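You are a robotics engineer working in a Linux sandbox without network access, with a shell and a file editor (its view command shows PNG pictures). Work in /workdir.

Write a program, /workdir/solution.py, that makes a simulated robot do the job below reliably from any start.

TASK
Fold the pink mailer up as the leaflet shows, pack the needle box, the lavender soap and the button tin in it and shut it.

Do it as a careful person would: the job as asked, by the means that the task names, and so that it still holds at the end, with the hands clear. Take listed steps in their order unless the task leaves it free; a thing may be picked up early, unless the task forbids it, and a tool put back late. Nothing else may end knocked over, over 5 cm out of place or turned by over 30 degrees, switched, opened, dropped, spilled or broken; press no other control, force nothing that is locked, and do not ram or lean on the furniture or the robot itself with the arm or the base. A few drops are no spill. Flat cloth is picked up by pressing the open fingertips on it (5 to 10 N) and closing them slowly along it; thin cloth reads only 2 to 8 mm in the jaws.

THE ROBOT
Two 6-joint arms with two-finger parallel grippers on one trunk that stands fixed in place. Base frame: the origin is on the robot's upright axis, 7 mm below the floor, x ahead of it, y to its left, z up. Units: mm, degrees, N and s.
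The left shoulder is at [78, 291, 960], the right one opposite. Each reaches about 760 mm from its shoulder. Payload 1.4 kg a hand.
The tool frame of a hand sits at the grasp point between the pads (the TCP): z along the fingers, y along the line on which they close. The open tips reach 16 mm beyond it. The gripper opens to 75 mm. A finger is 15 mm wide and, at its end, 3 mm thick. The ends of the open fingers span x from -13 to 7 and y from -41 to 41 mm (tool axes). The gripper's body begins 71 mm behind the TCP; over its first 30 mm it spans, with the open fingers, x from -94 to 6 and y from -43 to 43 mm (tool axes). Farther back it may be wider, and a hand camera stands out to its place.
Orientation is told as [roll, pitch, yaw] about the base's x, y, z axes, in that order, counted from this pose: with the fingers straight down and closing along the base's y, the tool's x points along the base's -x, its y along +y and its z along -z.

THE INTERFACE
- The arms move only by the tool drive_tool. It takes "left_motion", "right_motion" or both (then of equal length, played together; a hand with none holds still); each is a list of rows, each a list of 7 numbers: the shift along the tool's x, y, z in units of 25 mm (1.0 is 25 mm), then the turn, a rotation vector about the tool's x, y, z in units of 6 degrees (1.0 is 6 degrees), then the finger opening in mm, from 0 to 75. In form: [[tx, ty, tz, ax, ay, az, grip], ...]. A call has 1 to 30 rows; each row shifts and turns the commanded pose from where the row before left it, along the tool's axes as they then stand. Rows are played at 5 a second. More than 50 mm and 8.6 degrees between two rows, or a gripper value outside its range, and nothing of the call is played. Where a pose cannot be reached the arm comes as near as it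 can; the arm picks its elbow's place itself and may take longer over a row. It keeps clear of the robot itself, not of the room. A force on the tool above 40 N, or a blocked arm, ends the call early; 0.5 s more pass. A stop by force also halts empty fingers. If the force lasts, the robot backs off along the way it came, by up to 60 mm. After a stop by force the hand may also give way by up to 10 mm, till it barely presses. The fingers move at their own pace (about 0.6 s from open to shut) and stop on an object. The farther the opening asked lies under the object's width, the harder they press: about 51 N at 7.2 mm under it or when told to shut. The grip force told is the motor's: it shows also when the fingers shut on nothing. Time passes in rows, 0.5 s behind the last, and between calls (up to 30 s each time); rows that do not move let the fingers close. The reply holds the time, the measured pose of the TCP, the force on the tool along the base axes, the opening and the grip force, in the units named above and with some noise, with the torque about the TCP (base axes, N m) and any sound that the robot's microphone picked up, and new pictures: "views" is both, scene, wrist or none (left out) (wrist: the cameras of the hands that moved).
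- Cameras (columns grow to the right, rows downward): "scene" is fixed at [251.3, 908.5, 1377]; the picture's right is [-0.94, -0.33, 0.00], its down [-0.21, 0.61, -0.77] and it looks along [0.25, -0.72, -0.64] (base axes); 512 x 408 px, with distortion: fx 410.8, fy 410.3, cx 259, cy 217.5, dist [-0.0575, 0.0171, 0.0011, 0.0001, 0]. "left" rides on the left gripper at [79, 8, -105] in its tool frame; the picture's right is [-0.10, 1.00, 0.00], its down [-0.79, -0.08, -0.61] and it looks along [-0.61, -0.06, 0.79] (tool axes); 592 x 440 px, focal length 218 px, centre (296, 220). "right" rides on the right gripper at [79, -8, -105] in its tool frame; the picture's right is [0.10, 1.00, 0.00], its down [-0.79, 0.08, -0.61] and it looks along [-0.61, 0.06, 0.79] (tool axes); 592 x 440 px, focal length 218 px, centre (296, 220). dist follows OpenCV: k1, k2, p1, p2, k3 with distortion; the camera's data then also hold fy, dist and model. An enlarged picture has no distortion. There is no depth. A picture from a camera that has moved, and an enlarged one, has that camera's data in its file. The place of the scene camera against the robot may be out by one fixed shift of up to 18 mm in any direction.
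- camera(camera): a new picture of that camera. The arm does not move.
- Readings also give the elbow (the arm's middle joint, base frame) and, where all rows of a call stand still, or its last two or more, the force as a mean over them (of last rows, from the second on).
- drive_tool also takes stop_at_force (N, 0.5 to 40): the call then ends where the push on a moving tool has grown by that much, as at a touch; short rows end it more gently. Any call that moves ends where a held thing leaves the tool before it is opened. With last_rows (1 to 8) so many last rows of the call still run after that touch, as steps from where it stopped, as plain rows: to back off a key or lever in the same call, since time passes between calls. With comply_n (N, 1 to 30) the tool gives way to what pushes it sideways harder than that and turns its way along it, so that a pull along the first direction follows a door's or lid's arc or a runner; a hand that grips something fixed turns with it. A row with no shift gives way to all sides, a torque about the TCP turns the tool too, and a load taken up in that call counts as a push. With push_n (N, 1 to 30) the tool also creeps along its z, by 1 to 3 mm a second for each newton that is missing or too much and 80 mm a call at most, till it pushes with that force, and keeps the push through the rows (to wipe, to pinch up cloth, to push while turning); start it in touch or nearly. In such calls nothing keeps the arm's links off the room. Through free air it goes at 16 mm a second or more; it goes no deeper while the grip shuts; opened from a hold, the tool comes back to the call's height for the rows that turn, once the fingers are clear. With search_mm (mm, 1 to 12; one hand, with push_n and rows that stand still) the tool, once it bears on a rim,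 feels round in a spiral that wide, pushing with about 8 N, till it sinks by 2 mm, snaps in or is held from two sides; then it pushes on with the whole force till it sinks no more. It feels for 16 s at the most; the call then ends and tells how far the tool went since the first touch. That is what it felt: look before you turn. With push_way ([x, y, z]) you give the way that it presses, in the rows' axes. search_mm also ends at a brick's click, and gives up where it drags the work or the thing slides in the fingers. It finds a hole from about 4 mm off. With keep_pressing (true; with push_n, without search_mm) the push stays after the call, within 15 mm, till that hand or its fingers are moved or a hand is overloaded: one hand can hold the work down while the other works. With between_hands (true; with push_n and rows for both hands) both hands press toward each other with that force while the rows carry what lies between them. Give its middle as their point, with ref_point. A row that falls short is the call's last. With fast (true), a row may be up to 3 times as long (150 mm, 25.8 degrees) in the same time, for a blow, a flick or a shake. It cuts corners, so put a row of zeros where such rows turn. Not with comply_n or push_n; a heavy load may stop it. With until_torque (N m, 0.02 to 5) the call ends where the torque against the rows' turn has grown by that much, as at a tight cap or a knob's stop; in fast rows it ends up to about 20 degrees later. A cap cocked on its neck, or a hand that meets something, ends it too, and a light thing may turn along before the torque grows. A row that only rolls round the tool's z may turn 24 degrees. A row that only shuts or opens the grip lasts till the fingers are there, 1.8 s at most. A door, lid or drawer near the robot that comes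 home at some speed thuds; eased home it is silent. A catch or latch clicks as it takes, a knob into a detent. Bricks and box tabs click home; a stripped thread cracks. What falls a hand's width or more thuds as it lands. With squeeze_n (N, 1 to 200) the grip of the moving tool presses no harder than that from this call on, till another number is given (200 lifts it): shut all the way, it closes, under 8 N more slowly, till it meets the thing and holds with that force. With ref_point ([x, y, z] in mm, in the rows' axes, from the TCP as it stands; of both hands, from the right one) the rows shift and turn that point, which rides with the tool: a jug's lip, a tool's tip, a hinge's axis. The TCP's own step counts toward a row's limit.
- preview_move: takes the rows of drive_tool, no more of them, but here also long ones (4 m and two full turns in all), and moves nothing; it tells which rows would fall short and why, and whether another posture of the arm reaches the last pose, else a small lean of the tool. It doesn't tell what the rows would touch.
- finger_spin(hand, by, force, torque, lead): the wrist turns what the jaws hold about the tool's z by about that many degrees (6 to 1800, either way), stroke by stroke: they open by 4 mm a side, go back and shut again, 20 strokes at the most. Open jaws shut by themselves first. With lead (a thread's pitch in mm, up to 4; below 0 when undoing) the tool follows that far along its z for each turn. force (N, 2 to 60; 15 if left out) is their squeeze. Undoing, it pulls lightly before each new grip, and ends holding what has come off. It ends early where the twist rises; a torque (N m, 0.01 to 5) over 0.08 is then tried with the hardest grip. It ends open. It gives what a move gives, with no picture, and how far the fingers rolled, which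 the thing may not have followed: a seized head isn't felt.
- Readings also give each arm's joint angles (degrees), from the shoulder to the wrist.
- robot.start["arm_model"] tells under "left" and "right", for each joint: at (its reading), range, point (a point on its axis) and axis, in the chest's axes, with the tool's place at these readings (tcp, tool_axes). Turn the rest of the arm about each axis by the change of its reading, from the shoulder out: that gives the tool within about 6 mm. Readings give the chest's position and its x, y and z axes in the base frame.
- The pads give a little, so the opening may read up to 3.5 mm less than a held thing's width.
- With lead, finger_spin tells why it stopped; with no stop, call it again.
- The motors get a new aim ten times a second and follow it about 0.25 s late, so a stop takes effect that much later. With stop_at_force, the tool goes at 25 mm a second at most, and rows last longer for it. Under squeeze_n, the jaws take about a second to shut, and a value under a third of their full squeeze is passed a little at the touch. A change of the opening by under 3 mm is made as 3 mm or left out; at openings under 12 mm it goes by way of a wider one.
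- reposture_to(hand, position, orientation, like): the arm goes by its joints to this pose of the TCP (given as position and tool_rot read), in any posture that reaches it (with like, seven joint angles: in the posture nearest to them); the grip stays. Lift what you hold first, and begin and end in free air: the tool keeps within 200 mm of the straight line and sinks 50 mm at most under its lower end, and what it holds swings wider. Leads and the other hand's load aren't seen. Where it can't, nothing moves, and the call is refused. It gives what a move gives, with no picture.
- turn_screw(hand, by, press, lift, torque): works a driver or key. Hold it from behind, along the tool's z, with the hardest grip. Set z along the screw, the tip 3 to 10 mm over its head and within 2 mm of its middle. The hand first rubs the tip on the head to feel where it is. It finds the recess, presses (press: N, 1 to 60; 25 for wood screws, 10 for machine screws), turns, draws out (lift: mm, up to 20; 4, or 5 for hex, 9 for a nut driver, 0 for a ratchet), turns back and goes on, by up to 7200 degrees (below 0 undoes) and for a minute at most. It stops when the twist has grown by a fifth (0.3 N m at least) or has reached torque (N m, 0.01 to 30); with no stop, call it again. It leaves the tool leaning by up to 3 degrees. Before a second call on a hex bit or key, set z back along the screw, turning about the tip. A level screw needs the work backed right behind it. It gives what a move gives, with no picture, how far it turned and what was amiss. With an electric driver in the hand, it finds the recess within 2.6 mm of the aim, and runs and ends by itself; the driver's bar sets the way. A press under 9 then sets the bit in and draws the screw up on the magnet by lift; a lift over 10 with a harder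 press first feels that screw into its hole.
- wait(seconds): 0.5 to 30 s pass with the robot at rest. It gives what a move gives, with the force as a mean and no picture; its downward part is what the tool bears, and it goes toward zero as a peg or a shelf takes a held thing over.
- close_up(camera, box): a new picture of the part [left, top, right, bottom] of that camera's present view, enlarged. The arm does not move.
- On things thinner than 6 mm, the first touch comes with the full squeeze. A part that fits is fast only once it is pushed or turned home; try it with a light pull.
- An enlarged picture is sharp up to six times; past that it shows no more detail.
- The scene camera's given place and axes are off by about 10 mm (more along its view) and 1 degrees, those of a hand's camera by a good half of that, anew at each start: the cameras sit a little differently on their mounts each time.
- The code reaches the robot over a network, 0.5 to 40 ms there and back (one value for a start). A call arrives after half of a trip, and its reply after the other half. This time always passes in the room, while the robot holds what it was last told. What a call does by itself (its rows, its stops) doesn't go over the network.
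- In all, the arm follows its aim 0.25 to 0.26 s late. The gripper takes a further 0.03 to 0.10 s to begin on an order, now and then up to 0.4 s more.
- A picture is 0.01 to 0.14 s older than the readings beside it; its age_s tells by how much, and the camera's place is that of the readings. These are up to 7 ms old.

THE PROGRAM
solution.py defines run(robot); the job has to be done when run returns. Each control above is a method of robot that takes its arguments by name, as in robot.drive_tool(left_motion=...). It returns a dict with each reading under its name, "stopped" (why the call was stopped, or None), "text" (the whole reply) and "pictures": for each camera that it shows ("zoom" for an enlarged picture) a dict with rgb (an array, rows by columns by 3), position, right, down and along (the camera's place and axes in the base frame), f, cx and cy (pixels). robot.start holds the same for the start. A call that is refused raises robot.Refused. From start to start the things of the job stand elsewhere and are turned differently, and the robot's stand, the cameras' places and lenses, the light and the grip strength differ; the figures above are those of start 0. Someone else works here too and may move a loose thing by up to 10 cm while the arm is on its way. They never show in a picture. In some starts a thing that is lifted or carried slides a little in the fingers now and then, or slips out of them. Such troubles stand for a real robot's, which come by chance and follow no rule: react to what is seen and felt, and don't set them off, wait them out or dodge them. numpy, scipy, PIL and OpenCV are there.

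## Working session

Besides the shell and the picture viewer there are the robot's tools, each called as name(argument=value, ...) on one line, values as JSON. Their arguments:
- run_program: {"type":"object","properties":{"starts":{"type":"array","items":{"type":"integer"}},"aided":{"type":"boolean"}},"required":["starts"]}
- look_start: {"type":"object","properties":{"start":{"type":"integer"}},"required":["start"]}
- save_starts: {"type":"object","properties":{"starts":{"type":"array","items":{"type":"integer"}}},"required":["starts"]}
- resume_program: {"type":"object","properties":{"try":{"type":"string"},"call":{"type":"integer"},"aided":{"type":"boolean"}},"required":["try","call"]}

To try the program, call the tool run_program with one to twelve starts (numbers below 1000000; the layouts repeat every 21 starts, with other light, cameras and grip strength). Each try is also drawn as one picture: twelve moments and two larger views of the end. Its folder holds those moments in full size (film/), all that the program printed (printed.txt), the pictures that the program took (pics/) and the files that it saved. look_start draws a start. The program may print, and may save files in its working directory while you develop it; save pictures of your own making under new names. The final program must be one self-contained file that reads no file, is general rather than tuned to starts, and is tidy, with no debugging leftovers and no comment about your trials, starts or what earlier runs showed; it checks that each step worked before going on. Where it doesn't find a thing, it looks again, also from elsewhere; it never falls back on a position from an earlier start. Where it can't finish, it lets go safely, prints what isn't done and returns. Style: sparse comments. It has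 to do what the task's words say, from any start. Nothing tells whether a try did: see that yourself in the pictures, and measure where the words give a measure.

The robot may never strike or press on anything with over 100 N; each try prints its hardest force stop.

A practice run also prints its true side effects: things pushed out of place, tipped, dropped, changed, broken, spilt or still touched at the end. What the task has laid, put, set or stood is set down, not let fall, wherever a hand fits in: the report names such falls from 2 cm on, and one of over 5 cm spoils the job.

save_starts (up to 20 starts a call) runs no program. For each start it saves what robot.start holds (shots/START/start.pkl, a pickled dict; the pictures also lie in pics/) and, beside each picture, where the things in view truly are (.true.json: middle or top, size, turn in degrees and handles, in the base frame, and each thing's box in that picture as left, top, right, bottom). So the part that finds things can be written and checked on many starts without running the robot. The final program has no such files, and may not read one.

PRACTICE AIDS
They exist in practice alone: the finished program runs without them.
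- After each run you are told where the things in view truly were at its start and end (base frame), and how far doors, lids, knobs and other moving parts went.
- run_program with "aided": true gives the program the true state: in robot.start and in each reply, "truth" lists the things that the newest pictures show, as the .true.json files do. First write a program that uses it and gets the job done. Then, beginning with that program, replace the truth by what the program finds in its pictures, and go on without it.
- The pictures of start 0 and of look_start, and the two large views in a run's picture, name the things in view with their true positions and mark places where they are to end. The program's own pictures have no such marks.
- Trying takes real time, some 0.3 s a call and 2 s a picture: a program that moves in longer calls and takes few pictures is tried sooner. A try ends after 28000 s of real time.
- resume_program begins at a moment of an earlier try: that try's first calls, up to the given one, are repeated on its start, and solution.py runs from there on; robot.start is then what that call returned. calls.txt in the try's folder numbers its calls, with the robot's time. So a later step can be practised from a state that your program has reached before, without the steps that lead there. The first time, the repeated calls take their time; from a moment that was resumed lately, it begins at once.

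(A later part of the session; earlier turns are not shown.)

```bash
cd /workdir && cat src/60_work.py
```

```text
# ---------------------------------------------------------------- working with both hands

Plan = collections.namedtuple('Plan', 'cost arm path hold', defaults=[None] * 3)
EASY, HARD = 28, 60  # costs of plans
POSES = np.stack(np.meshgrid(range(320, 501, 15), range(-160, 381, 15), range(-220, 31, 5), indexing='ij'), -1)


def apart(poses, others):
    """About how many mm the mailer's rim moves between poses."""
    return np.linalg.norm((poses - others) * [1, 1, 3], axis=-1)


def way_lengths(pose, toll):
    """The length of the best way from a pose to each of the others, with a toll for each one that it passes."""
    direct, steps = apart(POSES, pose), apart(POSES[:3, :3, :3], POSES[1, 1, 1])
    lengths = np.where(direct < direct.min() + 10, direct, 1e5)
    for _ in range(90):
        lengths = np.minimum(lengths, ndimage.grey_erosion(lengths, structure=-steps, mode='nearest') + toll)
    return lengths.ravel()


def pushed(mailer, point, way, middle, gyration):
    """The poses that the mailer goes through when it is pushed one way at a point, all in its own axes."""
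    step = gyration / 12
    rate = np.degrees(np.cross(point - middle, way)[2] * step / gyration ** 2)
    yaws = mailer.yaw + rate * np.arange(1, 17)
    places = mailer.at(*middle) + np.cumsum(spin(Z, yaws - rate / 2) @ way * step, 0) - spin(Z, yaws) @ middle
    return np.vstack([mailer.pose, np.c_[places[:, :2], yaws]])


def nudges(blank):
    """The ways to push the flat blank by its edges: each is a stroke, its place and the poses that it brings."""
    for panel, point, outward in zip(EDGE_PANEL[::2], EDGE_POINT[::2], EDGE_OUTWARD[::2]):
        along = 17 * np.cross(Z, outward)
        around = [16 * outward, along - 3 * outward, -along - 3 * outward]
        free, *flanks = blank.distance(blank.at(*point) + around @ blank.axes.T)
        for way in spin(Z, vec(-18, 0, 18)) @ -outward if free > 13 and max(flanks) < 0 else ():
            yield nudging, (NAMES[panel], point[:2], outward[:2]), pushed(blank, point, way, 61 * Y, 147)


def prods(tray):
    """The ways to push the finished tray by its walls."""
    for side, share in itertools.product((-1, 1), np.linspace(-1, 1, 7)):
        for wall, spot in (('outer', side), (side * 138, 40 * share)), ('back' if side > 0 else 'front', (72 * share, side * 96)):
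            place, axes = tray.on(wall, *spot)
            yield prodding, (wall, spot), pushed(tray, tray.local(place), axes[:, 2] @ tray.axes, 15 * Y, 90)


def drags(mailer, goal):
    """The ways to draw the mailer by its floor, toward a pose or straight ahead."""
    for way, spot in itertools.product(((goal - mailer.pose) * [1, 1, 0] + X, 120 * X), ((0, 0), (0, 35))):
        yield dragging, spot, np.linspace(mailer.pose, mailer.pose + way, 17)


class Hands:
    """Strokes by one hand while the other holds the mailer down."""

    def __init__(self, rig, mailer, table):
        self.rig, self.mailer, self.table = rig, mailer, table
        self.planner = Planner(rig, table)
        self.holder, self.opening, self.failures = None, 0, 0

    def travel(self, arm, q, grip=None):
        """Waypoints to a posture; the other hand steps aside if need be."""
        self.rig.confirm(arm)
        with contextlib.suppress(Trouble):
            return self.planner.route(arm, q, self.mailer, grip)
        other = self.rig.other(arm)
        if other is not self.holder:
            self.rig.confirm(other)
            self.rig.move(other, *self.planner.route(other, PARKED[other.side], self.mailer))
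        return self.planner.route(arm, q, self.mailer, grip)

    def park(self, arm):
        if span(solve(arm.side, *arm.aim)[0], PARKED[arm.side]) > 8:
            self.rig.move(arm, *self.travel(arm, PARKED[arm.side]))

    def make_way(self, arm, path):
        other = self.rig.other(arm)
        if jostling(np.stack(sweep(arm, path), 1), standing(other)).max() > -10:
            self.park(other)

    def take_hold(self, arm, point):
        self.opening, above = point.get('grip', 0), solve(arm.side, *entry(point, point['axes']))[0]
        pinch = [dict(at=point['first'], step=12), dict(grip=0, rows=7), dict(push=point['push'] / 2)] if self.opening else []
        place = point['at'] + point.get('play', 0) * (0, 3, -3, 5, -5, 2, -2)[self.failures]
        self.rig.move(arm, *self.travel(arm, above, self.opening), *pinch, dict(at=place, axes=point['axes'], step=5),
                      dict(push=0.6 * point['push'], rows=2), squeeze_n=22)
        print(f'sunk{place[2] - arm.tip[2]:.0f}', end=' ')  # DEBUG
        if place[2] - arm.tip[2] > 19:
            raise Trouble('a hold has missed the card')
        self.holder, spare = arm, max(32 - np.linalg.norm(arm.felt), 0) / np.linalg.norm(point['push'])
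        self.rig.move(arm, dict(push=min(0.6 + 0.7 * spare, 1) * point['push'], rows=2))

    def let_go(self):
        if self.holder:
            arm, self.holder = self.holder, None
            tip, axes = arm.aim
            self.rig.move(arm, dict(push=0 * Z, rows=2), dict(grip=self.opening, rows=1 + self.opening // 10),
                          dict(at=tip + 10 * Z), dict(at=tip + 10 * Z - (12 + 1.5 * self.opening) * axes[:, 2]))

    def best_hold(self, arm, holds, shapes, others, limit):
        best = np.inf, None
        for rank, hold in enumerate(holds):
            points = [{'later': shapes, 'first': each['at'] + 18 * Z, **each} for each in (hold, hold.get('then')) if each]
            cost, path = self.planner.stroke(arm, points, others, min(limit, best[0]) - rank)
            if path:
                best = cost + rank, path
        return best

    def change_hold(self, hold):
        arm = self.holder
        path = self.best_hold(arm, [hold], (), standing(self.rig.other(arm)), 90)[1]
        if not path:
            raise Trouble('the hands do not reach')
        self.let_go()
        self.take_hold(arm, path[0])

    def plan(self, strokes, holds=(), limit=HARD):
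        """Choose one of some strokes, the hand for it and one of some holds for the other hand."""
        stroke, best = self.planner.stroke, Plan(limit)
        alone = [(*stroke(arm, points, (), limit), points, arm) for points in strokes for arm in self.rig.arms]
        for least, path, points, arm in sorted(alone, key=lambda plan: plan[0]):
            if path and not holds:
                return Plan(least, arm, path)
            other, shapes = self.rig.other(arm), [point['shape'] for point in points[::-2]]
            if least + 3 < best.cost:
                more, hold = self.best_hold(other, holds, shapes, sweep(arm, path), best.cost - least)
                best = Plan(least + more, arm, path, hold) if hold else best
            if least + 15 < best.cost:
                tips = [np.tile(point['at'], (2, len(BALL_RADIUS), 1)) for point in path[::-2]]
                more, hold = self.best_hold(other, holds, shapes, tips, best.cost - least)
                if hold:
                    cost, beside = stroke(arm, points, sweep(other, hold), best.cost - more)
                    best = Plan(cost + more, arm, beside, hold) if beside else best
        return best

    def best_pose(self, recipe, usual, limit):
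        """Search the free poses round some usual ones for that in which a step is easiest."""
        odds = np.min([np.linalg.norm((POSES - pose) / [35, 90, 14], axis=-1) + rank
                       for rank, pose in enumerate(np.atleast_2d(usual))], 0)
        poses, odds = (each[odds < 4.5 + self.failures] for each in (POSES, odds))
        odds[self.table.lack(self.mailer, poses) > 0] = np.inf
        best = None
        for tried in range(30 + 20 * self.failures):
            pose = poses[odds.argmin()]
            if odds.min() == np.inf or best is not None and limit < 20 + tried:
                break
            strokes, holds = recipe(self.mailer.moved(*pose))
            plan = self.plan([[dict(point, wary=True) for point in points] for points in strokes], holds, limit)
            best, limit = (pose, plan.cost) if plan.path else (best, limit)
            odds += 1.5 * np.exp(-(((poses - pose) / [25, 50, 10]) ** 2).sum(1))
        print('   best pose', best, round(limit), tried)  # DEBUG
        return best

    def arrange(self, recipe, usual, easy=EASY):
        """Bring the mailer into a pose that suits a step; returns the plan for it.

        The recipe gives the strokes and holds that would do for the mailer in a given pose.
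        """
        def short_of(pose, tolerance):
            return pose is not None and apart(self.mailer.pose, pose) > tolerance

        goal, plan = None, Plan(HARD)
        for attempt in range(9):
            if self.mailer.roll:
                self.set_upright()
                continue
            plan = self.plan(*recipe(self.mailer))
            if plan.cost < easy + 2 * attempt - 10 * self.failures or attempt == 8:
                break
            if not short_of(goal, 15):
                goal = self.best_pose(recipe, usual, plan.cost - 6)
            if not short_of(goal, 10 if plan.path else 0) or not self.shift(goal):
                break
        print('plan', round(plan.cost), plan.arm and plan.arm.side, end=' ')  # DEBUG
        return plan if plan.path or not self.failures else self.plan(*recipe(self.mailer), 2 * HARD)

    def prepare(self, recipe, usual, easy=EASY):
        """Bring mailer and hands to the beginning of a step; returns the free hand and its path."""
        return self.begin(self.arrange(recipe, usual, easy))

    def begin(self, plan):
        _, arm, path, hold = plan
        if not path:
            raise Trouble('the hands do not reach')
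        if hold:
            self.make_way(self.rig.other(arm), hold)
            self.take_hold(self.rig.other(arm), hold[0])
        else:
            self.make_way(arm, path)
        self.approach(arm, path[0])
        return arm, path

    def approach(self, arm, point):
        """Go to a stroke's first point; from above if it is low, for fingertips that scrape the table dig in."""
        lift = max(self.table.height + 13 - point['at'][2], 0) * Z
        lift *= arm.slack(point['at'] + lift, point['axes']) > 1
        q = solve(arm.side, point['at'] + lift, point['axes'])[0]
        self.rig.move(arm, *self.travel(arm, q, point.get('grip', 0)), dict(point, at=point['at'] + lift), squeeze_n=20)
        self.rig.settle(arm, 2.5, 2)
        if lift.any():
            self.rig.move(arm, dict(point, step=7))

    def guide(self, arm, path, most_lag=np.inf, **options):
        """Go along a path point by point, with as much of each push as the card turns out to take."""
        share = 1
        for point in path:
            push = point.get('push', 0 * Z)
            self.rig.move(arm, dict(point, push=share * push), **options)
            self.note(arm, f'g{share:.2f}')  # DEBUG
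            if arm.tip[2] - arm.aim[0][2] > most_lag:
                raise Trouble('the card does not go down')
            if push.any():
                share = np.clip(0.4 * share + 0.6 * arm.pressing(unit(push)) / np.linalg.norm(push), 0.3, 2)

    def stopover(self, goal):
        """The pose to make for next on a free way to another."""
        def scrapes(stops):
            lack = np.maximum(self.table.lack(self.mailer, np.linspace(start, stops, 24)) - tight, 0)
            return 60 * lack.max(0) + apart(stops, start) * lack.mean(0)

        start = self.mailer.pose
        tight = np.clip(self.table.lack(self.mailer, np.array([start, goal])).max(), 3, 12)
        if not scrapes(goal):
            return goal
        toll = 10 * np.maximum(self.table.lack(self.mailer, POSES), 0)
        first, rest, poses = way_lengths(start, toll), way_lengths(goal, toll), POSES.reshape(-1, 3)
        lengths = first + rest + 500 * (rest > rest[first.argmin()] - 30)
        likely = np.argsort(lengths)[np.r_[:200, 200:3000:7]]
        cramped = beyond(-poses[likely, 0], -min(goal[0], 365), 8)
        return poses[likely[np.argmin(scrapes(poses[likely]) + cramped + lengths[likely] + 0.5 * rest[likely])]]

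    def slide(self, goal, *ways):
        """The plan for that one of some ways to push or draw the mailer that takes it nearest to a pose."""
        strokes, places, poses = zip(*ways)
        poses = np.array(poses)
        lack = np.maximum(self.table.lack(self.mailer, poses), 0)
        left = apart(poses, goal) + 5 * (np.maximum.accumulate(lack, 1) - lack[:, :1] + lack) + beyond(-poses[..., 0], -330, 4)
        for _ in range(150):
            which, length = np.unravel_index(left[:, 1:].argmin(), left[:, 1:].shape)
            shapes = [self.mailer.moved(*poses[which, round(i)]) for i in np.linspace(0, length + 1, length // 4 + 2)]
            plan = self.plan([strokes[which](shapes, places[which])], limit=EASY)
            if plan.path:
                break
            left[which, max(length - 1, 0):] = np.inf
        return plan

    def tow(self, goal):
        """The plan that leads the mailer toward a pose by its front wall, or else slides it."""
        mailer = self.mailer
        flat = [('front ear', s) for s in (-1, 1) if mailer['front ear', s] < 20]
        for share in (1, 0.6, 0.3):
            shapes = [mailer.moved(*mailer.pose + part * (goal - mailer.pose)) for part in np.linspace(0, share, 6)]
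            plan = self.plan([leading(shapes, ('front', (u, -103), (0, -1)), 30, touch=flat) for u in (0, -40, 40)])
            if plan.cost < 45:
                return plan
        return self.slide(goal, *prods(mailer) if mailer.walled else drags(mailer, goal))

    def shift(self, goal):
        """Move the mailer toward another pose; returns whether there was a way to."""
        mailer, goal = self.mailer, self.stopover(goal)
        plan = self.tow(goal) if mailer['front'] > 55 else self.slide(goal, *drags(mailer, goal), *nudges(mailer))
        print('   shift', plan.path and plan.path[-1]['shape'].pose.round(), round(plan.cost), plan.arm and plan.arm.side)  # DEBUG
        if not plan.path:
            return False
        arm, path = self.begin(plan)
        self.rig.move(arm, *path[1:-2], dict(rows=2), squeeze_n=30)
        self.note(arm, 'slid')  # DEBUG
        farther = arm.aim[0] + np.clip(arm.aim[0] - arm.tip, -12, 12) * [1, 1, 0]
        if arm.slack(farther, arm.aim[1]) > 0:
            self.rig.move(arm, dict(at=farther, rows=3))
        self.rig.move(arm, *path[-2:])
        self.mailer = path[-1]['shape']
        self.look()
        return True

    def set_upright(self):
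        """Bring a mailer that has toppled back onto its floor."""
        shapes = [self.mailer.tipped(roll) for roll in np.linspace(self.mailer.roll, 0, 6)]
        pokes = [poking(shapes, ('outer', s), (s * 135, -30), -3) for s in (-1, 1) if self.mailer['outer', s] < 20]
        leads = [leading(shapes, ('front', (u, -103), (0, -1))) for u in (0, -40, 40)]
        arm, path = self.begin(self.plan(pokes + leads, limit=90))
        self.guide(arm, path[1:], squeeze_n=30)
        self.rig.move(arm, dict(push=0 * Z, rows=2), dict(at=arm.aim[0] + 15 * Z))
        self.mailer = shapes[-1]
        self.look()

    def watch(self, target, slant=0.9):
        """Let go, and take pictures of a place with all cameras."""
        self.let_go()
        for arm in sorted(self.rig.arms, key=lambda each: -each.tip[2]):
            path = self.planner.stroke(arm, [watching(self.mailer, arm, target, slant)], standing(self.rig.other(arm)))[1]
            self.rig.move(arm, *self.travel(arm, path[0]['q'] if path else PARKED[arm.side]), dict(grip=75, rows=3))
        scene = View(self.rig.robot.start['pictures']['scene'], self.rig)
        corners = scene.project(target + 230 * np.vstack([np.eye(3), -np.eye(3)]))
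        box = np.clip([corners.min(0), corners.max(0)], 0, scene.size).ravel()
        return [*map(self.rig.view, self.rig.arms), self.rig.view(box=box)]

    def look(self, expected=()):
        """See where the mailer is and how its creases stand, some of which should have taken new angles."""
        shapes = [self.mailer.folded(expected), self.mailer] if expected else [self.mailer]
        self.mailer = due = shapes[0]
        spots = [due.on(name, *PANELS[name][3].mean(0))[0] for name in ('floor', 'floor', 'lid', *expected)]
        unlikely = [due.tipped(0) if due.roll else due.toppled()] if due['back'] > 25 else []
        for slant, turns, more in (0.9, [0], []), (0.5, [0, -35, 35], unlikely), (0.7, range(-150, 181, 30), []):
            views = self.watch(np.mean(spots[:4], 0), slant)
            guesses = [shape.moved(*due.pose + yaw * Z) for yaw in turns for shape in shapes + more]
            found, seen = follow(views, guesses, list(expected))
            self.see(views, shapes, expected, found, seen)  # DEBUG
            if seen > 0.33:
                self.mailer = found
                return
        raise Trouble('the mailer is not to be seen')

    def withdraw(self, arm):
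        """Ease a hand off whatever it touches, backward or else upward."""
        (tip, axes), grip = arm.pose, min(arm.width + 18, 75) * (arm.width > 1)
        self.rig.move(arm, dict(at=tip, push=0 * Z, spot=0 * Z, grip=grip, rows=4))
        ways = np.linspace(10 * Z - 45 * axes[:, 2], 45 * Z, 4)
        q, slack = solve(arm.side, tip + ways, np.tile(axes, (4, 1, 1)))
        lack = np.maximum(jostling(bodies(arm, q, grip), standing(self.rig.other(arm))) - 8, 0) + 99 * (slack < 2)
        self.rig.move(arm, dict(at=tip + ways[lack.argmin()], step=10))

    def recover(self):
        holder, self.holder = self.holder, None
        for arm in sorted(self.rig.arms, key=lambda each: each is holder):
            with contextlib.suppress(Trouble):
                self.withdraw(arm)

    def attempt(self, step, *arguments):
        """Do a step; after trouble, free the hands and see how things stand."""
        for _ in range(3):
            try:
                return step(*arguments)
            except Trouble as trouble:
                print('TROUBLE', trouble)  # DEBUG
                self.planner.caution += 8 * ('would meet' in str(trouble))
                self.recover()
                step, arguments, last = self.look, (), trouble
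        raise last

    def finish(self):
        for arm in self.rig.arms:
            with contextlib.suppress(Trouble):
                self.let_go()
                self.park(arm)
```

```bash
cd /workdir && cat exp/charts.py | head -60; cat exp/replay.py; cat exp/sv3.py
```

```text
exec(open('/workdir/exp/sim.py').read())
import glob,json
def board(s):
    for f in glob.glob(f'/workdir/shots/{s%21}/pics/*.true.json'):
        d=json.load(open(f));L=d if isinstance(d,list) else d.get('things',d)
        for t in L:
            if 'board' in t['name']: return t
ims=[]
for d in sorted(sum([glob.glob(f'/workdir/runs/{r}') for r in sys.argv[1:]],[])):
    f=sorted(glob.glob(d+'/survey*.views'))
    if not f: continue
    f=f[-1];n=int(f[-10:-6]);s=int(d.split('start')[1]);H=fake_job(d.split('/')[-1]+f'/{n}');b=board(s)
    if not b: continue
    T=Table(load_views(H.rig,f),H.mailer,things_to_pack())
    C=np.array([to_own(H,vec(*b['centre'])+turn(Z*b['yaw'])@vec(65*i,145*j,0)) for i,j in((1,1),(1,-1),(-1,-1),(-1,1))])
    print(s,T.low[cells(C)].round(),T.low[cells((C+np.roll(C,1,0))/2)].round())
    im=np.dstack([np.where(T.low<=0,255,np.where(T.low<15,90,0))]*3).astype(np.uint8);im[T.tall<=0]=(255,128,0);im=cv2.resize(im,None,fx=2,fy=2,interpolation=0)
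    cv2.polylines(im,[(np.array(cells(C)).T[:,::-1]*2).astype(np.int32)],1,(0,0,255));c=np.array(cells(C.mean(0)))*2;c=np.clip(c,120,[380,680]);im=im[c[0]-120:c[0]+120,c[1]-120:c[1]+120].copy();cv2.putText(im,str(s),(5,20),0,.7,(0,255,0),2);ims.append(im)
while len(ims)%6: ims.append(ims[0]*0)
cv2.imwrite('/workdir/v/a.png',np.vstack([np.hstack(ims[i:i+6]) for i in range(0,len(ims),6)]))
exec(open('/workdir/exp/feas.py').read())
H=fake_job(sys.argv[1]);b=Hands.begin
def begin(H,plan):
    for arm,path in((H.rig.other(plan.arm),plan.hold or []),(plan.arm,plan.path)):
        g=0
        for p in path: g=p.get('grip',g);m=p['shape'];print(arm.side[0],m.local(p['at']).round(),'z',p['axes'][:,2]@m.axes,'x',p['axes'][:,0]@m.axes,p['q'].round(),*worst(H,arm,dict(p,grip=g)))
    return b(H,plan)
Hands.begin=begin
d=Fake.drive_tool
def drive(s,**k):
    r=d(s,**k);a=H.rig.left if 'left_motion' in k else H.rig.right;print(callno(H)+1,a.side[0],len(k[a.side+'_motion']),end='; ');return r
Fake.drive_tool=drive
t=next(H.to_do());t[0](*t[1:]);print()
import pickle,sys,numpy as np,cv2
rows=[]
for a in sys.argv[1:]:
    run,n=a.split('/');V=pickle.load(open(f'/workdir/runs/{run}/look{int(n):04d}.views','rb'))
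    ims=[cv2.resize(v['rgb'] if i==2 else v['rgb'][40:320,110:480],(420,320))[...,::-1].copy() for i,v in enumerate(V)];cv2.putText(ims[0],a,(5,20),0,.6,(0,0,255),2);rows.append(np.hstack(ims))
cv2.imwrite('/workdir/v/a.png',np.vstack(rows))
```

```bash
cd /workdir && ls runs/137_start140/survey* ; OMP_NUM_THREADS=1 python3 exp/charts.py 137_start140 137_start141 137_start126 && cp v/a.png v/chart.png; python3 exp/sv3.py 137_start140/77 137_start140/261 137_start140/271 137_start140/282
```

```text
runs/137_start140/survey0034.views
runs/137_start140/survey0128.views
126 [0. 8. 5. 2.] [-4.  0.  4.  0.]
141 [4. 2. 4. 2.] [-4.  0. -4. -4.]
```

View /workdir/v/chart.png

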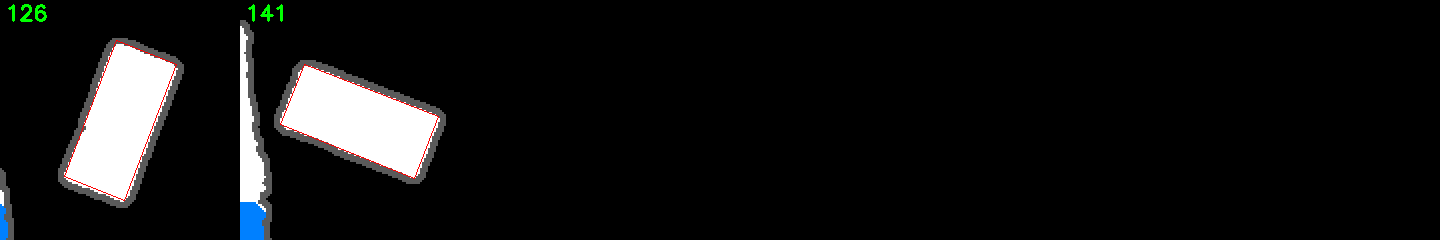

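View /workdir/v/a.png

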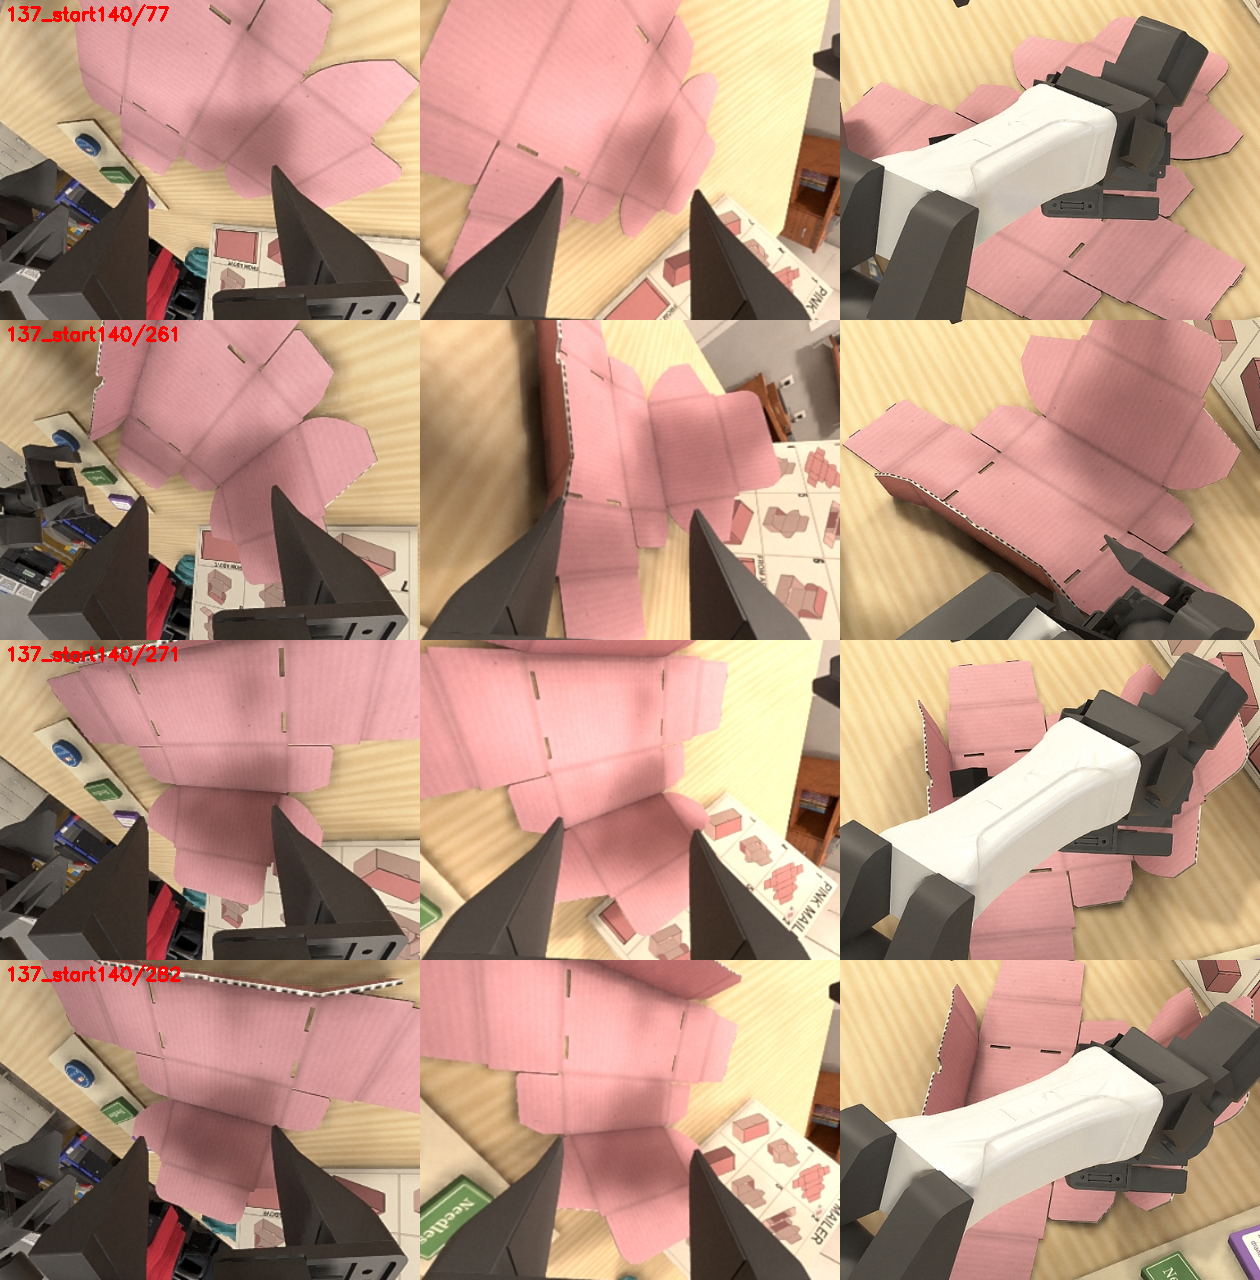

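```bash
cd /workdir && cat exp/dbg.py | head -120; cat exp/sim.py | head -60
```

```text
import pickle, os, time
np.set_printoptions(precision=1,suppress=True,linewidth=200)
TRUE={'front wall':'front','back wall':'back','lid':'lid','tuck flap':'tuck'}
for _n,_s in(('left',-1),('right',1)):
    for _a,_b in(('front ear','front ear'),('back ear','back ear'),('lid wing','wing'),('outer wall','outer'),('wall top','top'),('inner wall','inner')): TRUE[_n+' '+_a]=(_b,_s)
def wrap(a): return (a+180)%360-180
def short(n): return n if isinstance(n,str) else ''.join(w[0] for w in n[0].split())+'-+'[n[1]>0]
def fmt(m): return f'{m.state[:3]} y{m.yaw:.1f} '+' '.join(f'{short(n)}={m[n]:.0f}' for n in CREASES if abs(m[n])>=1)
class Spy:
    def __init__(s,robot):
        s.robot=robot;s.start=robot.start;s.Refused=robot.Refused;s.n=0;s.T={};s.moved=0;s.note(robot.start)
    def note(s,r):
        for t in r.get('truth') or []: t['n']=s.n;s.T[TRUE.get(t['name'].replace('pink mailer ',''),t['name'])]=t
        for l in r['text'].split('\n'):
            if 'sound' in l or 'heard' in l: print('   ##',s.n,l)
        if r.get('stopped'): print('   ## STOP',s.n,r['stopped'])
    def __getattr__(s,k):
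        def f(**kw):
            r=getattr(s.robot,k)(**kw);s.n+=1
            if k=='drive_tool': s.moved=s.n
            s.note(r);return r
        return f
    def true(s):
        m=s.T.get('pink mailer')
        if not m: return ''
        p=f"{[int(c) for c in m['centre']]} y{m['yaw']:.0f} "+(f"t{m['tilt']} " if m['tilt'] else '')
        new=p!=s.__dict__.get('oldp');s.oldp=p
        return (p if new else '')+s.changes()+s.slid()
    def slid(s):
        old=s.__dict__.setdefault('oldt',{});out=''
        for n in 'needle box','lavender soap','button tin','narrow cream board':
            if n in s.T and s.T[n]['n']>=s.moved and s.T['pink mailer']['n']>=s.moved:
                c=vec(*s.T[n]['centre']);m=s.mailer();inside=m.contains(c);p=m.local(c) if inside else c
                if abs(p-old.setdefault(n,p)).max()>3.5: old[n]=p;out+=f" {n.split()[-1].upper()}{'' if inside else '!'}{p.round()}"
        return out
    def changes(s):
        old=s.__dict__.setdefault('old',{});out=[]
        for n in CREASES:
            if n in s.T and s.T[n]['n']>=s.moved and abs(s.T[n]['now']-old.get(n,0))>=1.5: old[n]=s.T[n]['now'];out.append(f"{short(n)}={old[n]:.0f}")
        return ' '.join(out)
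    def mailer(s):
        m=s.T['pink mailer'];return Mailer([*m['centre'],m['yaw'],0]+[s.T[n]['now'] if n in s.T else 0 for n in CREASES])
def overlay(view,m,name=None,reach=6):
    im=np.ascontiguousarray(view.rgb[...,::-1]).copy()
    tu,sh=m.placements();P=sh[EDGE_PANEL]+np.einsum('nij,nj->ni',tu[EDGE_PANEL],EDGE_POINT)
    vis=(m.cast(view.eye,P-view.eye)>.985)&((P-view.eye)@view.axes[:,2]>10)
    for p in view.project(P[vis]):
        if abs(p).max()<3000: cv2.circle(im,(int(round(p[0])),int(round(p[1]))),1,(255,0,0),-1)
    for p in match_edges(view,m,reach)[2]: im[int(round(p[1]))%im.shape[0],int(round(p[0]))%im.shape[1]]=(0,255,0)
    if name: cv2.imwrite(name,im)
    return im
def save_state(rig,name,say=1,**more):
    n=rig.robot.n+getattr(rig,'n0',0)
    pickle.dump(dict(arms=[dict(a.__dict__) for a in rig.arms],scene=rig.scene_mount,n=n,more=more),open(name+'.state','wb'));say and print('== state',name,'call',n)
def load_state(rig,path):
    d=pickle.load(open(path,'rb'));rig.scene_mount=d['scene'];rig.n0=d['n']
    for a,s in zip(rig.arms,d['arms']): a.__dict__.update(s)
    return d['more']
def save_views(views,name):
    pickle.dump([{**{k:x for k,x in v.__dict__.items() if k not in('rig','tones','robot')},'arm':v.arm and v.arm.side,'postures':{a.side:q for a,q in v.postures.items()}} for v in views],open(name,'wb'))
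def load_views(rig,name):
    out=[]
    for d in pickle.load(open(name,'rb')):
        v=View(dict(rgb=d['rgb'],f=1,cx=0,cy=0,right=X,down=Y,along=Z,position=Z),rig);v.__dict__.update(d)
        v.arm=d['arm'] and getattr(rig,d['arm']);v.postures={getattr(rig,s):q for s,q in d['postures'].items()};v.place();out.append(v)
    return out
def show(rig,arm,m,tag=''):
    I=lambda v:','.join(f'{x:.0f}' for x in v)
    print(rig.robot.n+getattr(rig,'n0',0),tag,arm.side[0],I(m.local(arm.tip)),'e',I((arm.tip-arm.aim[0])@m.axes),'F',I(arm.felt@m.axes),f'w{arm.width:.1f}' if arm.width>.3 else '',rig.robot.true())
DRY=PRECISE=False
def resume(robot,path):
    if 'scene' not in robot.start['pictures']: robot.start['pictures']['scene']=pickle.load(open(f"/workdir/shots/{int(path.split('start')[1].split('/')[0])%21}/start.pkl",'rb'))['pictures']['scene']
    rig=Rig(Spy(robot));more=load_state(rig,'/workdir/runs/'+path+'.state');return thaw(rig,more)
def thaw(rig,more):
    t=Table.__new__(Table);t.__dict__.update(more['table']);t.low,t.tall=t.low.astype(float),t.tall.astype(float);th=things_to_pack()
    for x in th: x.__dict__.update(more['things'][x.name])
    t.things=th;H=Job(rig,Mailer(more['m']),t);H.things=th;H.truth=more['truth'];return H
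def keep(H,name,say=0):
    t=dict(vars(H.table));t.pop('views',0);t.update(low=t['low'].astype(np.float16),tall=t['tall'].astype(np.float16),things=[x.name for x in t['things']])
    save_state(H.rig,name,say,m=H.mailer.state,truth=H.truth,table=t,things={x.name:dict(middle=x.middle,yaw=x.yaw,packed=x.packed) for x in H.things})
def callno(H): return H.rig.robot.n+getattr(H.rig,'n0',0)
def to_own(H,p): o,b,tw=H.truth;return o+b+turn(Z*tw)@(vec(*p)-o)
def true_mailer(H):
    S=H.rig.robot;m=Mailer(H.mailer.state);t=S.T.get('pink mailer')
    if t and t['n']>=S.moved: m.state[:2]=to_own(H,t['centre'])[:2];m.state[3]=m.yaw+wrap(t['yaw']+H.truth[2]-m.yaw)
    for n in CREASES:
        if n in S.T and S.T[n]['n']>=S.moved: m[n]=S.T[n]['now']
    return m
def diffs(m,t,lim=4):
    d=m.pose-t.pose;o=[f'xy{d[:2].round()}']*int(np.hypot(*d[:2])>5)+[f'yaw{d[2]:.1f}']*int(abs(d[2])>2)
    t=t.folded({('inner',s):t['inner',s]+t['top',s]-m['top',s] for s in(-1,1)})
    return o+[f'{short(c)}={m[c]:.0f}({t[c]:.0f})' for c in CREASES if abs(m[c]-t[c])>lim and 'top' not in c]
def _see(H,views,shapes,expected,est,seen):
    n=callno(H);due=H.mailer;H.mailer=est;t=true_mailer(H);d=diffs(est,t,5);print('==',n,H.rig.robot.true(),*[f'q{seen:.2f}']*int(seen<.45),*(['~',*d] if d else []));save_views(views,f'look{n:04d}.views')
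    pickle.dump(dict(expected=dict(expected),shapes=[s.state for s in shapes],true=t.state,est=est.state,q=seen),open(f'look{n:04d}.pkl','wb'))
    if np.linalg.norm((est.pose-t.pose)*[1,1,2])>18 or diffs(est.moved(*t.pose),t,16) or seen<=.33: print('WRONG')
    H.mailer=est if seen>.33 else due;keep(H,f'{n}')
Hands.see=_see
def _note(H,arm,tag):
    if getattr(H,'quiet',1): return
    if not DRY: H.rig.view(arm if tag[0]=='.' and not PRECISE else None)
    show(H.rig,arm,H.mailer,tag)
Hands.note=_note
def _note_survey(H):
    S=H.rig.robot;t=S.T['pink mailer'];o=vec(*t['centre']);H.truth=o,H.mailer.centre-o,wrap(H.mailer.yaw-t['yaw']);H.things=list(H.table.things)
    print('   bias',H.truth[1],round(H.truth[2],1),fmt(H.mailer),'things',*[f"{x.middle-to_own(H,S.T[x.name]['centre'])} {(x.yaw-H.truth[2]-S.T[x.name]['yaw']+90)%180-90:.0f}" for x in H.things if x.name in S.T])
    n=callno(H);keep(H,f'{n}',1);save_views(H.table.views,f'survey{n:04d}.views');del H.table.views
Hands.note_survey=_note_survey
def plan_of(H,path):
    m=H.mailer
    for p in path: print('     ',m.local(p['at']),'z',p['axes'][:,2]@m.axes,'x',p['axes'][:,0]@m.axes,p['q'].round(),round(p.get('grip',-1)))
import sys,traceback
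def logged(f):
    """Print to log.txt; only the last lines go to the reply."""
    def run(robot):
        with open('log.txt','w',1) as o,contextlib.redirect_stdout(o):
            try: f(robot);print('DONE')
            except Trouble as e: print('GAVE UP',e)
            except Exception: traceback.print_exc(file=o)
        print(''.join(open('log.txt').readlines()[-2:]))
# kinematic walk through the job from a saved state (no physics)
exec(open('/workdir/exp/tv.py').read().split("if __name__")[0])
DRY=True
class Fake:
    class Refused(Exception): pass
    def __init__(s):
        s.start=pickle.load(open('/workdir/shots/19/start.pkl','rb'));s.r=dict(s.start);s.t=0;s.P={}
    def drive_tool(s,**k):
        for h in s.P:
            for row in k.get(h+'_motion',[]):
                p,R=s.P[h];s.P[h]=[p+R@np.array(row[:3])*25,R@turn(np.array(row[3:6])*6)];s.r[h+'_width']=row[6]
            s.r[h+'_position']=s.P[h][0];s.r[h+'_tool_rot']=Rotation.from_matrix(s.P[h][1]@DOWN).as_euler('xyz',degrees=True)
        s.t+=.5+.2*len(k.get('left_motion') or k.get('right_motion'));s.r['t']=s.t
        return dict(s.r)
Rig.view=lambda *a,**k:None
real_locate,real_outline=locate,outlines_of
locate=outlines_of=lambda *a:True
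Job.carry=lambda H,arm,thing,p:(setattr(arm,'load',50),H.approach(arm,dict(p,grip=0)),setattr(arm,'load',0))
real_follow=follow
follow=lambda v,s,w:(s[0],1)
_fitted=fitted
fitted=lambda v,m,s:m if v[0] is None else _fitted(v,m,s)
Hands.see=lambda *a:1
def adopt(rig):
    for a in rig.arms: rig.robot.robot.P[a.side]=[a.command[0]-a.command[1]@TIP,a.command[1]]
def fake_job(path):
    H=resume(Fake(),path);adopt(H.rig);return H
STEPS=[('start_lid',),('start_front',),('fold_front',),('stand_lid',),('fold_back',),*[('fold_ear',w,s) for s in(1,-1) for w in('front','back')],('start_side',1),('start_side',-1),
  *[(n,s) for s in(1,-1) for n in('raise_side','roll_side')],('pack',0),('pack',1),('pack',2),('fold_tuck',),*[(n,s) for s in(1,-1) for n in('start_wing','fold_wing')],('raise_lid',),('tuck_in',),('press_lid',)]
def why(H,strokes,holds=()):
    for i,pts in enumerate(strokes):
        for arm in H.rig.arms: print('  ',i,arm.side,[round(min(H.planner.stroke(arm,pts[:k+1])[0],99)) for k in range(len(pts))],[round(min(H.planner.stroke(arm,[p])[0],99)) for p in pts])
    for arm in H.rig.arms: print('   holds',arm.side,[round(min(H.planner.stroke(arm,[p])[0],99)) for p in holds])
_prep=Hands.prepare
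def _prepare(H,recipe,*a):
    H.recipe=recipe;return _prep(H,recipe,*a)
Hands.prepare=_prepare
def options(H,pts,arm,every=1):
    for p in pts:
        ax=p['options'][::every];at=p['at'](ax) if callable(p['at']) else np.tile(p['at'],(len(ax),1));q,sl=arm.joints_for(at,ax);g=p.get('grip',0)
        lack=H.planner.crowding(arm,q,g,[p['shape']],[],p.get('touch',()));w=p['wish'](ax)
        print(''.join(' ' if c>25 else 'x' if s<3.5 else '#' if l>9 else str(int(max(l,0))) for s,l,c in zip(sl,lack,w)))
Arm.tip=property(lambda a:a.aim[0])
```

```bash
cd /workdir && cat > exp/chart1.py <<'EOF'
exec(open('/workdir/exp/sim.py').read())
import glob
run=sys.argv[1];ims=[]
for n in sys.argv[2:]:
    H=fake_job(f'{run}/{n}');T=H.table
    im=np.dstack([np.where(T.low<=0,255,np.where(T.low<18,90,0))]*3).astype(np.uint8);im[T.tall<=0]=(255,128,0);im=cv2.resize(im,None,fx=3,fy=3,interpolation=0)
    px=lambda P:(np.array(cells(P)).T[...,::-1]*3).astype(np.int32)
    m=H.mailer;tu,sh=m.placements();P=sh[EDGE_PANEL]+np.einsum('nij,nj->ni',tu[EDGE_PANEL],EDGE_POINT)
    for p,z in zip(px(P),P[:,2]): cv2.circle(im,tuple(map(int,p)),1,(255,0,255) if z<T.height+15 else (120,60,120),-1)
    for t in H.things: cv2.circle(im,tuple(map(int,px(t.middle[None])[0])),10,(0,0,255),2);print(t.name,t.middle)
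    print(n,m.pose,T.lack(m,m.pose[None]))
    cv2.putText(im,n,(420,130),0,.7,(0,255,0),2);ims.append(im[90:660,400:1050])
cv2.imwrite('/workdir/v/a.png',np.hstack(ims))
EOF
OMP_NUM_THREADS=1 python3 exp/chart1.py 137_start140 34 282; grep -n -i "board" runs/137_start140/printed.txt | head
```

```text
needle box [503.9 -27.3 746.1]
lavender soap [598.7 -41.9 748.8]
button tin [410.6 -13.4 751.3]
34 [323.3 326.6 -71.9] [-0.6]
needle box [505.7 -36.7 746.1]
lavender soap [600.6 -38.4 748.1]
button tin [410.4 -35.5 752.4]
282 [ 404.2  220.7 -112.7] [-3.3]
```

View /workdir/v/a.png

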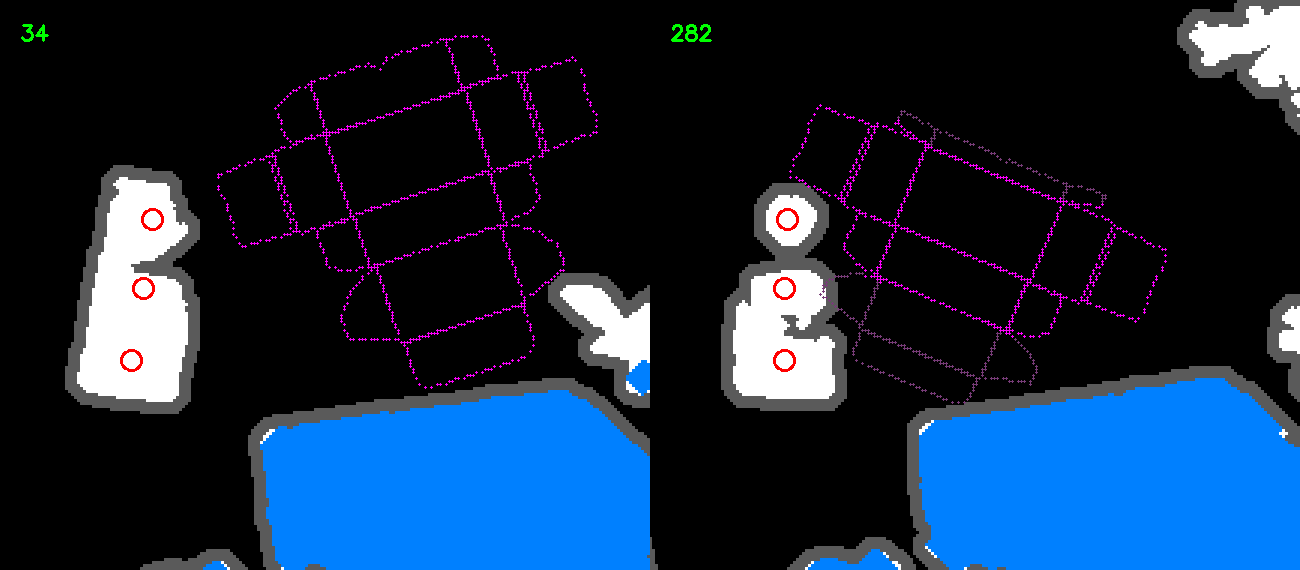

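```bash
cd /workdir && grep -n "def " src/70_job.py && sed -n '/def pack(/,/def fold_tuck/p' src/70_job.py; sed -n '/def find(/,/def pack(/p' src/70_job.py | head -70; sed -n '/def to_do/,$p' src/70_job.py
```

```text
7:def crosswise(mailer):
12:def angles(start, end, step=18):
16:def lid_edges():
20:def far_pins(mailer, side):
24:def side_folds(side, values):
31:    def pry(self, arm, path):
42:    def shove(self, arm, path, release):
47:    def bring_near(self):
55:    def start_lid(self):
59:    def start_front(self):
60:        def recipe(mailer):
69:    def fold_front(self):
70:        def recipe(mailer):
78:    def stand_lid(self):
80:        def recipe(mailer):
91:    def fold_back(self):
93:        def recipe(mailer):
109:    def fold_ear(self, wall, side):
111:        def stroke(mailer, end, toll):
119:        def recipe(mailer):
129:    def start_side(self, side):
130:        def recipe(mailer):
138:    def raise_side(self, side):
140:        def recipe(mailer):
156:    def open_side(self, side):
162:    def roll_side(self, side):
163:        def recipe(mailer):
189:    def go_down(self, arm, *path, squeeze=7):
196:    def change_clasp(self, wall, side):
200:    def ease(self, wall):
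207:    def bear_down(self, arm, palm, force):
214:    def press_tabs(self, arm, palm, width):
229:    def press_home(self, arm, palm, open_side):
246:    def find(self, thing):
254:    def take_aim(self, arm, thing, over, grasp, *onward):
265:    def put_in(self, arm, thing, over, near, grasp, above, down):
273:    def carry(self, arm, thing, point):
288:    def set_down(self, arm, thing, above, down, turned):
307:    def pack(self, thing):
308:        def recipe(mailer):
321:    def fold_tuck(self):
322:        def recipe(mailer):
331:    def start_wing(self, side):
332:        def recipe(mailer):
341:    def fold_wing(self, side):
347:    def raise_lid(self):
348:        def recipe(mailer):
356:    def tuck_in(self):
367:    def press_lid(self):
369:        def recipe(mailer):
387:    def to_do(self):
421:    def undone(self):
425:    def work(self):
437:def lid_prying(mailer):
442:def lid_tucking(mailer):
450:def set_up(rig, count, blank=None):
461:def run(robot):
    def pack(self, thing):
        def recipe(mailer):
            return [carrying(mailer, thing, yaw, mailer.yaw + flip + 90 * (not thing.round))
                    for yaw in (range(0, 180, 30) if thing.round else [thing.yaw]) for flip in (0, 180)], ()

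        self.find(thing)
        for _ in range(2):
            if not self.mailer.contains(thing.middle):
                arm, path = self.prepare(recipe, [(400, -20, -90), (380, 250, -70)], 17)
                if path := self.take_aim(arm, thing, *path):
                    self.put_in(arm, thing, *path)
        thing.packed = self.mailer.contains(thing.middle)
        self.look()

    def fold_tuck(self):
    def find(self, thing):
        """Look for a thing where it was last, then in the mailer and farther afield."""
        around = [thing.middle + 140 * heading(angle) for angle in (125, -125, 0)]
        for place, slant in (thing.middle, 0.5), (self.mailer.centre, 0.3), *zip(around, (0.5, 0.9, 0.5)):
            if locate(thing, self.watch(place, slant)[:2], 150 + 1.5 * np.linalg.norm(place - thing.middle)):
                return
        raise Trouble(f'the {thing.name} is not to be seen')

    def take_aim(self, arm, thing, over, grasp, *onward):
        """Look at a thing from close above; returns the path set right for it, if that path still does."""
        thing.middle, yaw = grasp['at'] + 5 * Z, thing.yaw
        self.snap(arm, 'over')  # DEBUG
        if not locate(thing, [self.rig.view(arm)], 30):
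            raise Trouble(f'the {thing.name} is not where it was')
        print('  off', (thing.middle - grasp['at'] - 5 * Z).round(), round(thing.yaw - yaw), end=' ')  # DEBUG
        points = [dict(over, options=over['axes'][None], wish=lambda _: 0), dict(grasp, at=thing.middle + 18 * Z),
                  dict(grasp, at=thing.middle - 5 * Z, steady=200), *onward]
        return self.planner.stroke(arm, points)[1] if thing.round or abs(sin(thing.yaw - yaw)) < 0.15 else None

    def put_in(self, arm, thing, over, near, grasp, above, down):
        self.rig.move(arm, near, grasp)
        self.rig.settle(arm)
        self.rig.move(arm, dict(grip=0, rows=7), dict(over, grip=0), squeeze_n=20)
        self.snap(arm, 'held', thing)  # DEBUG
        self.carry(arm, thing, above)
        self.set_down(arm, thing, above, down, above['axes'] @ grasp['axes'].T)

    def carry(self, arm, thing, point):
        """Take a thing to a point; if there is no way, it is set down where it has got to."""
        for _ in range(4):
            thing.middle = vec(*arm.tip[:2], self.table.height + 12)
            if abs(arm.width + 1.5 - thing.size[1]) > 5:
                raise Trouble(f'the {thing.name} is not in the fingers')
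            if np.linalg.norm(arm.aim[0] - point['at']) < 1:
                return
            arm.load = thing.size[0] / 2 + 8
            with contextlib.suppress(Trouble):
                self.approach(arm, dict(point, grip=0))
            arm.load = 0
        self.rig.move(arm, dict(at=thing.middle - 8 * Z, step=5), stop_at_force=10)
        raise Trouble(f'there is no way for the {thing.name}')

    def set_down(self, arm, thing, above, down, turned):
        """Set a thing into its slot, as the hand's own camera sees both."""
        self.snap(arm, 'above', thing)  # DEBUG
        view, across = self.rig.view(arm), above['axes'][:, 1]
        thing.middle = due = arm.tip + 5 * turned[:, 2]
        locate(thing, [view], 30, turned)
        slip = np.cross(across, np.cross(thing.middle - due, across))
        drift = fitted([view], self.mailer, [1.5] * len(CREASES)).at(*thing.slot) - self.mailer.at(*thing.slot)
        print('slip', (slip @ self.mailer.axes).round(), 'drift', (drift @ self.mailer.axes).round(), end=' ')  # DEBUG
        down = dict(down, at=down['at'] + (np.clip(drift, -7, 7) - slip) * [1, 1, 0])
        self.rig.move(arm, dict(down, at=0.75 * down['at'] + 0.25 * above['at'], grip=0))
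        self.rig.settle(arm)
        self.rig.move(arm, dict(down, grip=0, step=6), dict(rows=2), dict(down, rows=4))
        self.rig.move(arm, dict(at=above['at'], step=14))
        self.snap(arm, 'after', thing)  # DEBUG
        thing.middle = self.mailer.at(*thing.slot)
        if not outlines_of(thing, self.rig.view(arm), 30):
            raise Trouble(f'the {thing.name} is not seen in the mailer')

    def pack(self, thing):
    def to_do(self):
        """The steps that the mailer's present state calls for, the most urgent first."""
        mailer = self.mailer
        if not (mailer.rolled(1) or mailer.rolled(-1)):
            if mailer['back'] < 25 and mailer['back'] + mailer['lid'] < 9:
                yield self.start_lid,
            if mailer['front'] < 11:
                yield self.start_front,
            if mailer['front'] < (74 if mailer['back'] < 25 else 62):
                yield self.fold_front,
            if mailer['back'] < 54:
                yield self.stand_lid if mailer['back'] + mailer['lid'] < 38 else self.fold_back,
        for side, wall in itertools.product((1, -1), ('front', 'back')):
            if mailer[wall + ' ear', side] < 60:
                yield self.fold_ear, wall, side
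        for side in 1, -1:
            outer, top, inner = (mailer[crease] for crease in side_panels(side)[:3])
            if outer + top + inner < 15:
                yield self.start_side, side
            if not mailer.rolled(side):
                if top + inner > 95:
                    yield self.open_side, side
                yield self.raise_side if outer < 32 or top + inner < 40 else self.roll_side, side
        for thing in self.table.things:
            if not thing.packed:
                yield self.pack, thing
        if mailer['tuck'] < 42:
            yield self.fold_tuck,
        for side in 1, -1:
            if mailer['wing', side] < 80:
                yield self.start_wing if mailer['wing', side] < 35 else self.fold_wing, side
        if not self.shut:
            yield self.raise_lid if mailer['lid'] < -8 else self.tuck_in if mailer['lid'] < 72 else self.press_lid,

    def undone(self):
        return (['folding the mailer up'] * (not self.mailer.walled)
                + [f'packing the {thing.name}' for thing in self.table.things if not thing.packed] + ['shutting the mailer'])

    def work(self):
        attempts = collections.Counter()
        while task := next(self.to_do(), None):
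            self.failures = attempts[task]
            self.planner.caution *= bool(self.failures)
            attempts[task] += 1
            if self.failures > 6:
                raise Trouble(f'{task[0].__name__} keeps failing')
            print('>>', task[0].__name__, *[getattr(x, 'name', x) for x in task[1:]], end=' ')  # DEBUG
            self.attempt(*task)


def lid_prying(mailer):
    shapes = [mailer.folded({'lid': angle}) for angle in (0, 1, 16, 32, 48)]
    return [prying(shapes, ('tuck', (u, 307.5), (0, 1)), 8.5) for u in (-40, 40)], pins(mailer, FLOOR_SPOTS, 26)


def lid_tucking(mailer):
    lid, tuck = mailer['lid'], mailer['tuck']
    points = [tucking(mailer, max(lid, least), angle, force=force) for least, angle, force in (
        (11, 76, 2), (14, 92, 3), (18, 108, 3), (24, 120, 3), (36, 123, 3), (46, 125, 3), (55, 125, 3), (63, 122, 3))]
    points += [lowering(mailer, *values) for values in ((65, 14, 68), (78, 8, 75), (90, 8, 75))]
    return [[tucking(mailer, lid, tuck, 22), tucking(mailer, lid, tuck), *points]], ridge_pins(mailer, force=15, manner=on_flat)


def set_up(rig, count, blank=None):
    """Survey the place round the flat blank with some pictures from each hand; returns the job."""
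    for _ in range(3):
        try:
            return Job(rig, *survey(rig, blank or discover(rig), things_to_pack(), count))
        except Trouble as trouble:
            blank, last = None, trouble
            print('TROUBLE', trouble)  # DEBUG
    raise last


def run(robot):
    rig, job = Rig(robot), None
    try:
        job = set_up(rig, 4)
        job.note_survey()  # DEBUG
        job.bring_near()
        job = set_up(rig, 9, job.mailer)
        job.note_survey()  # DEBUG
        job.work()
        print('The mailer is folded, packed and shut.')
    except (Trouble, robot.Refused) as trouble:
        print(f'Stopped: {trouble}. Not done:', ', '.join(job.undone()) if job else 'the whole job')
    if job:
        job.finish()
```

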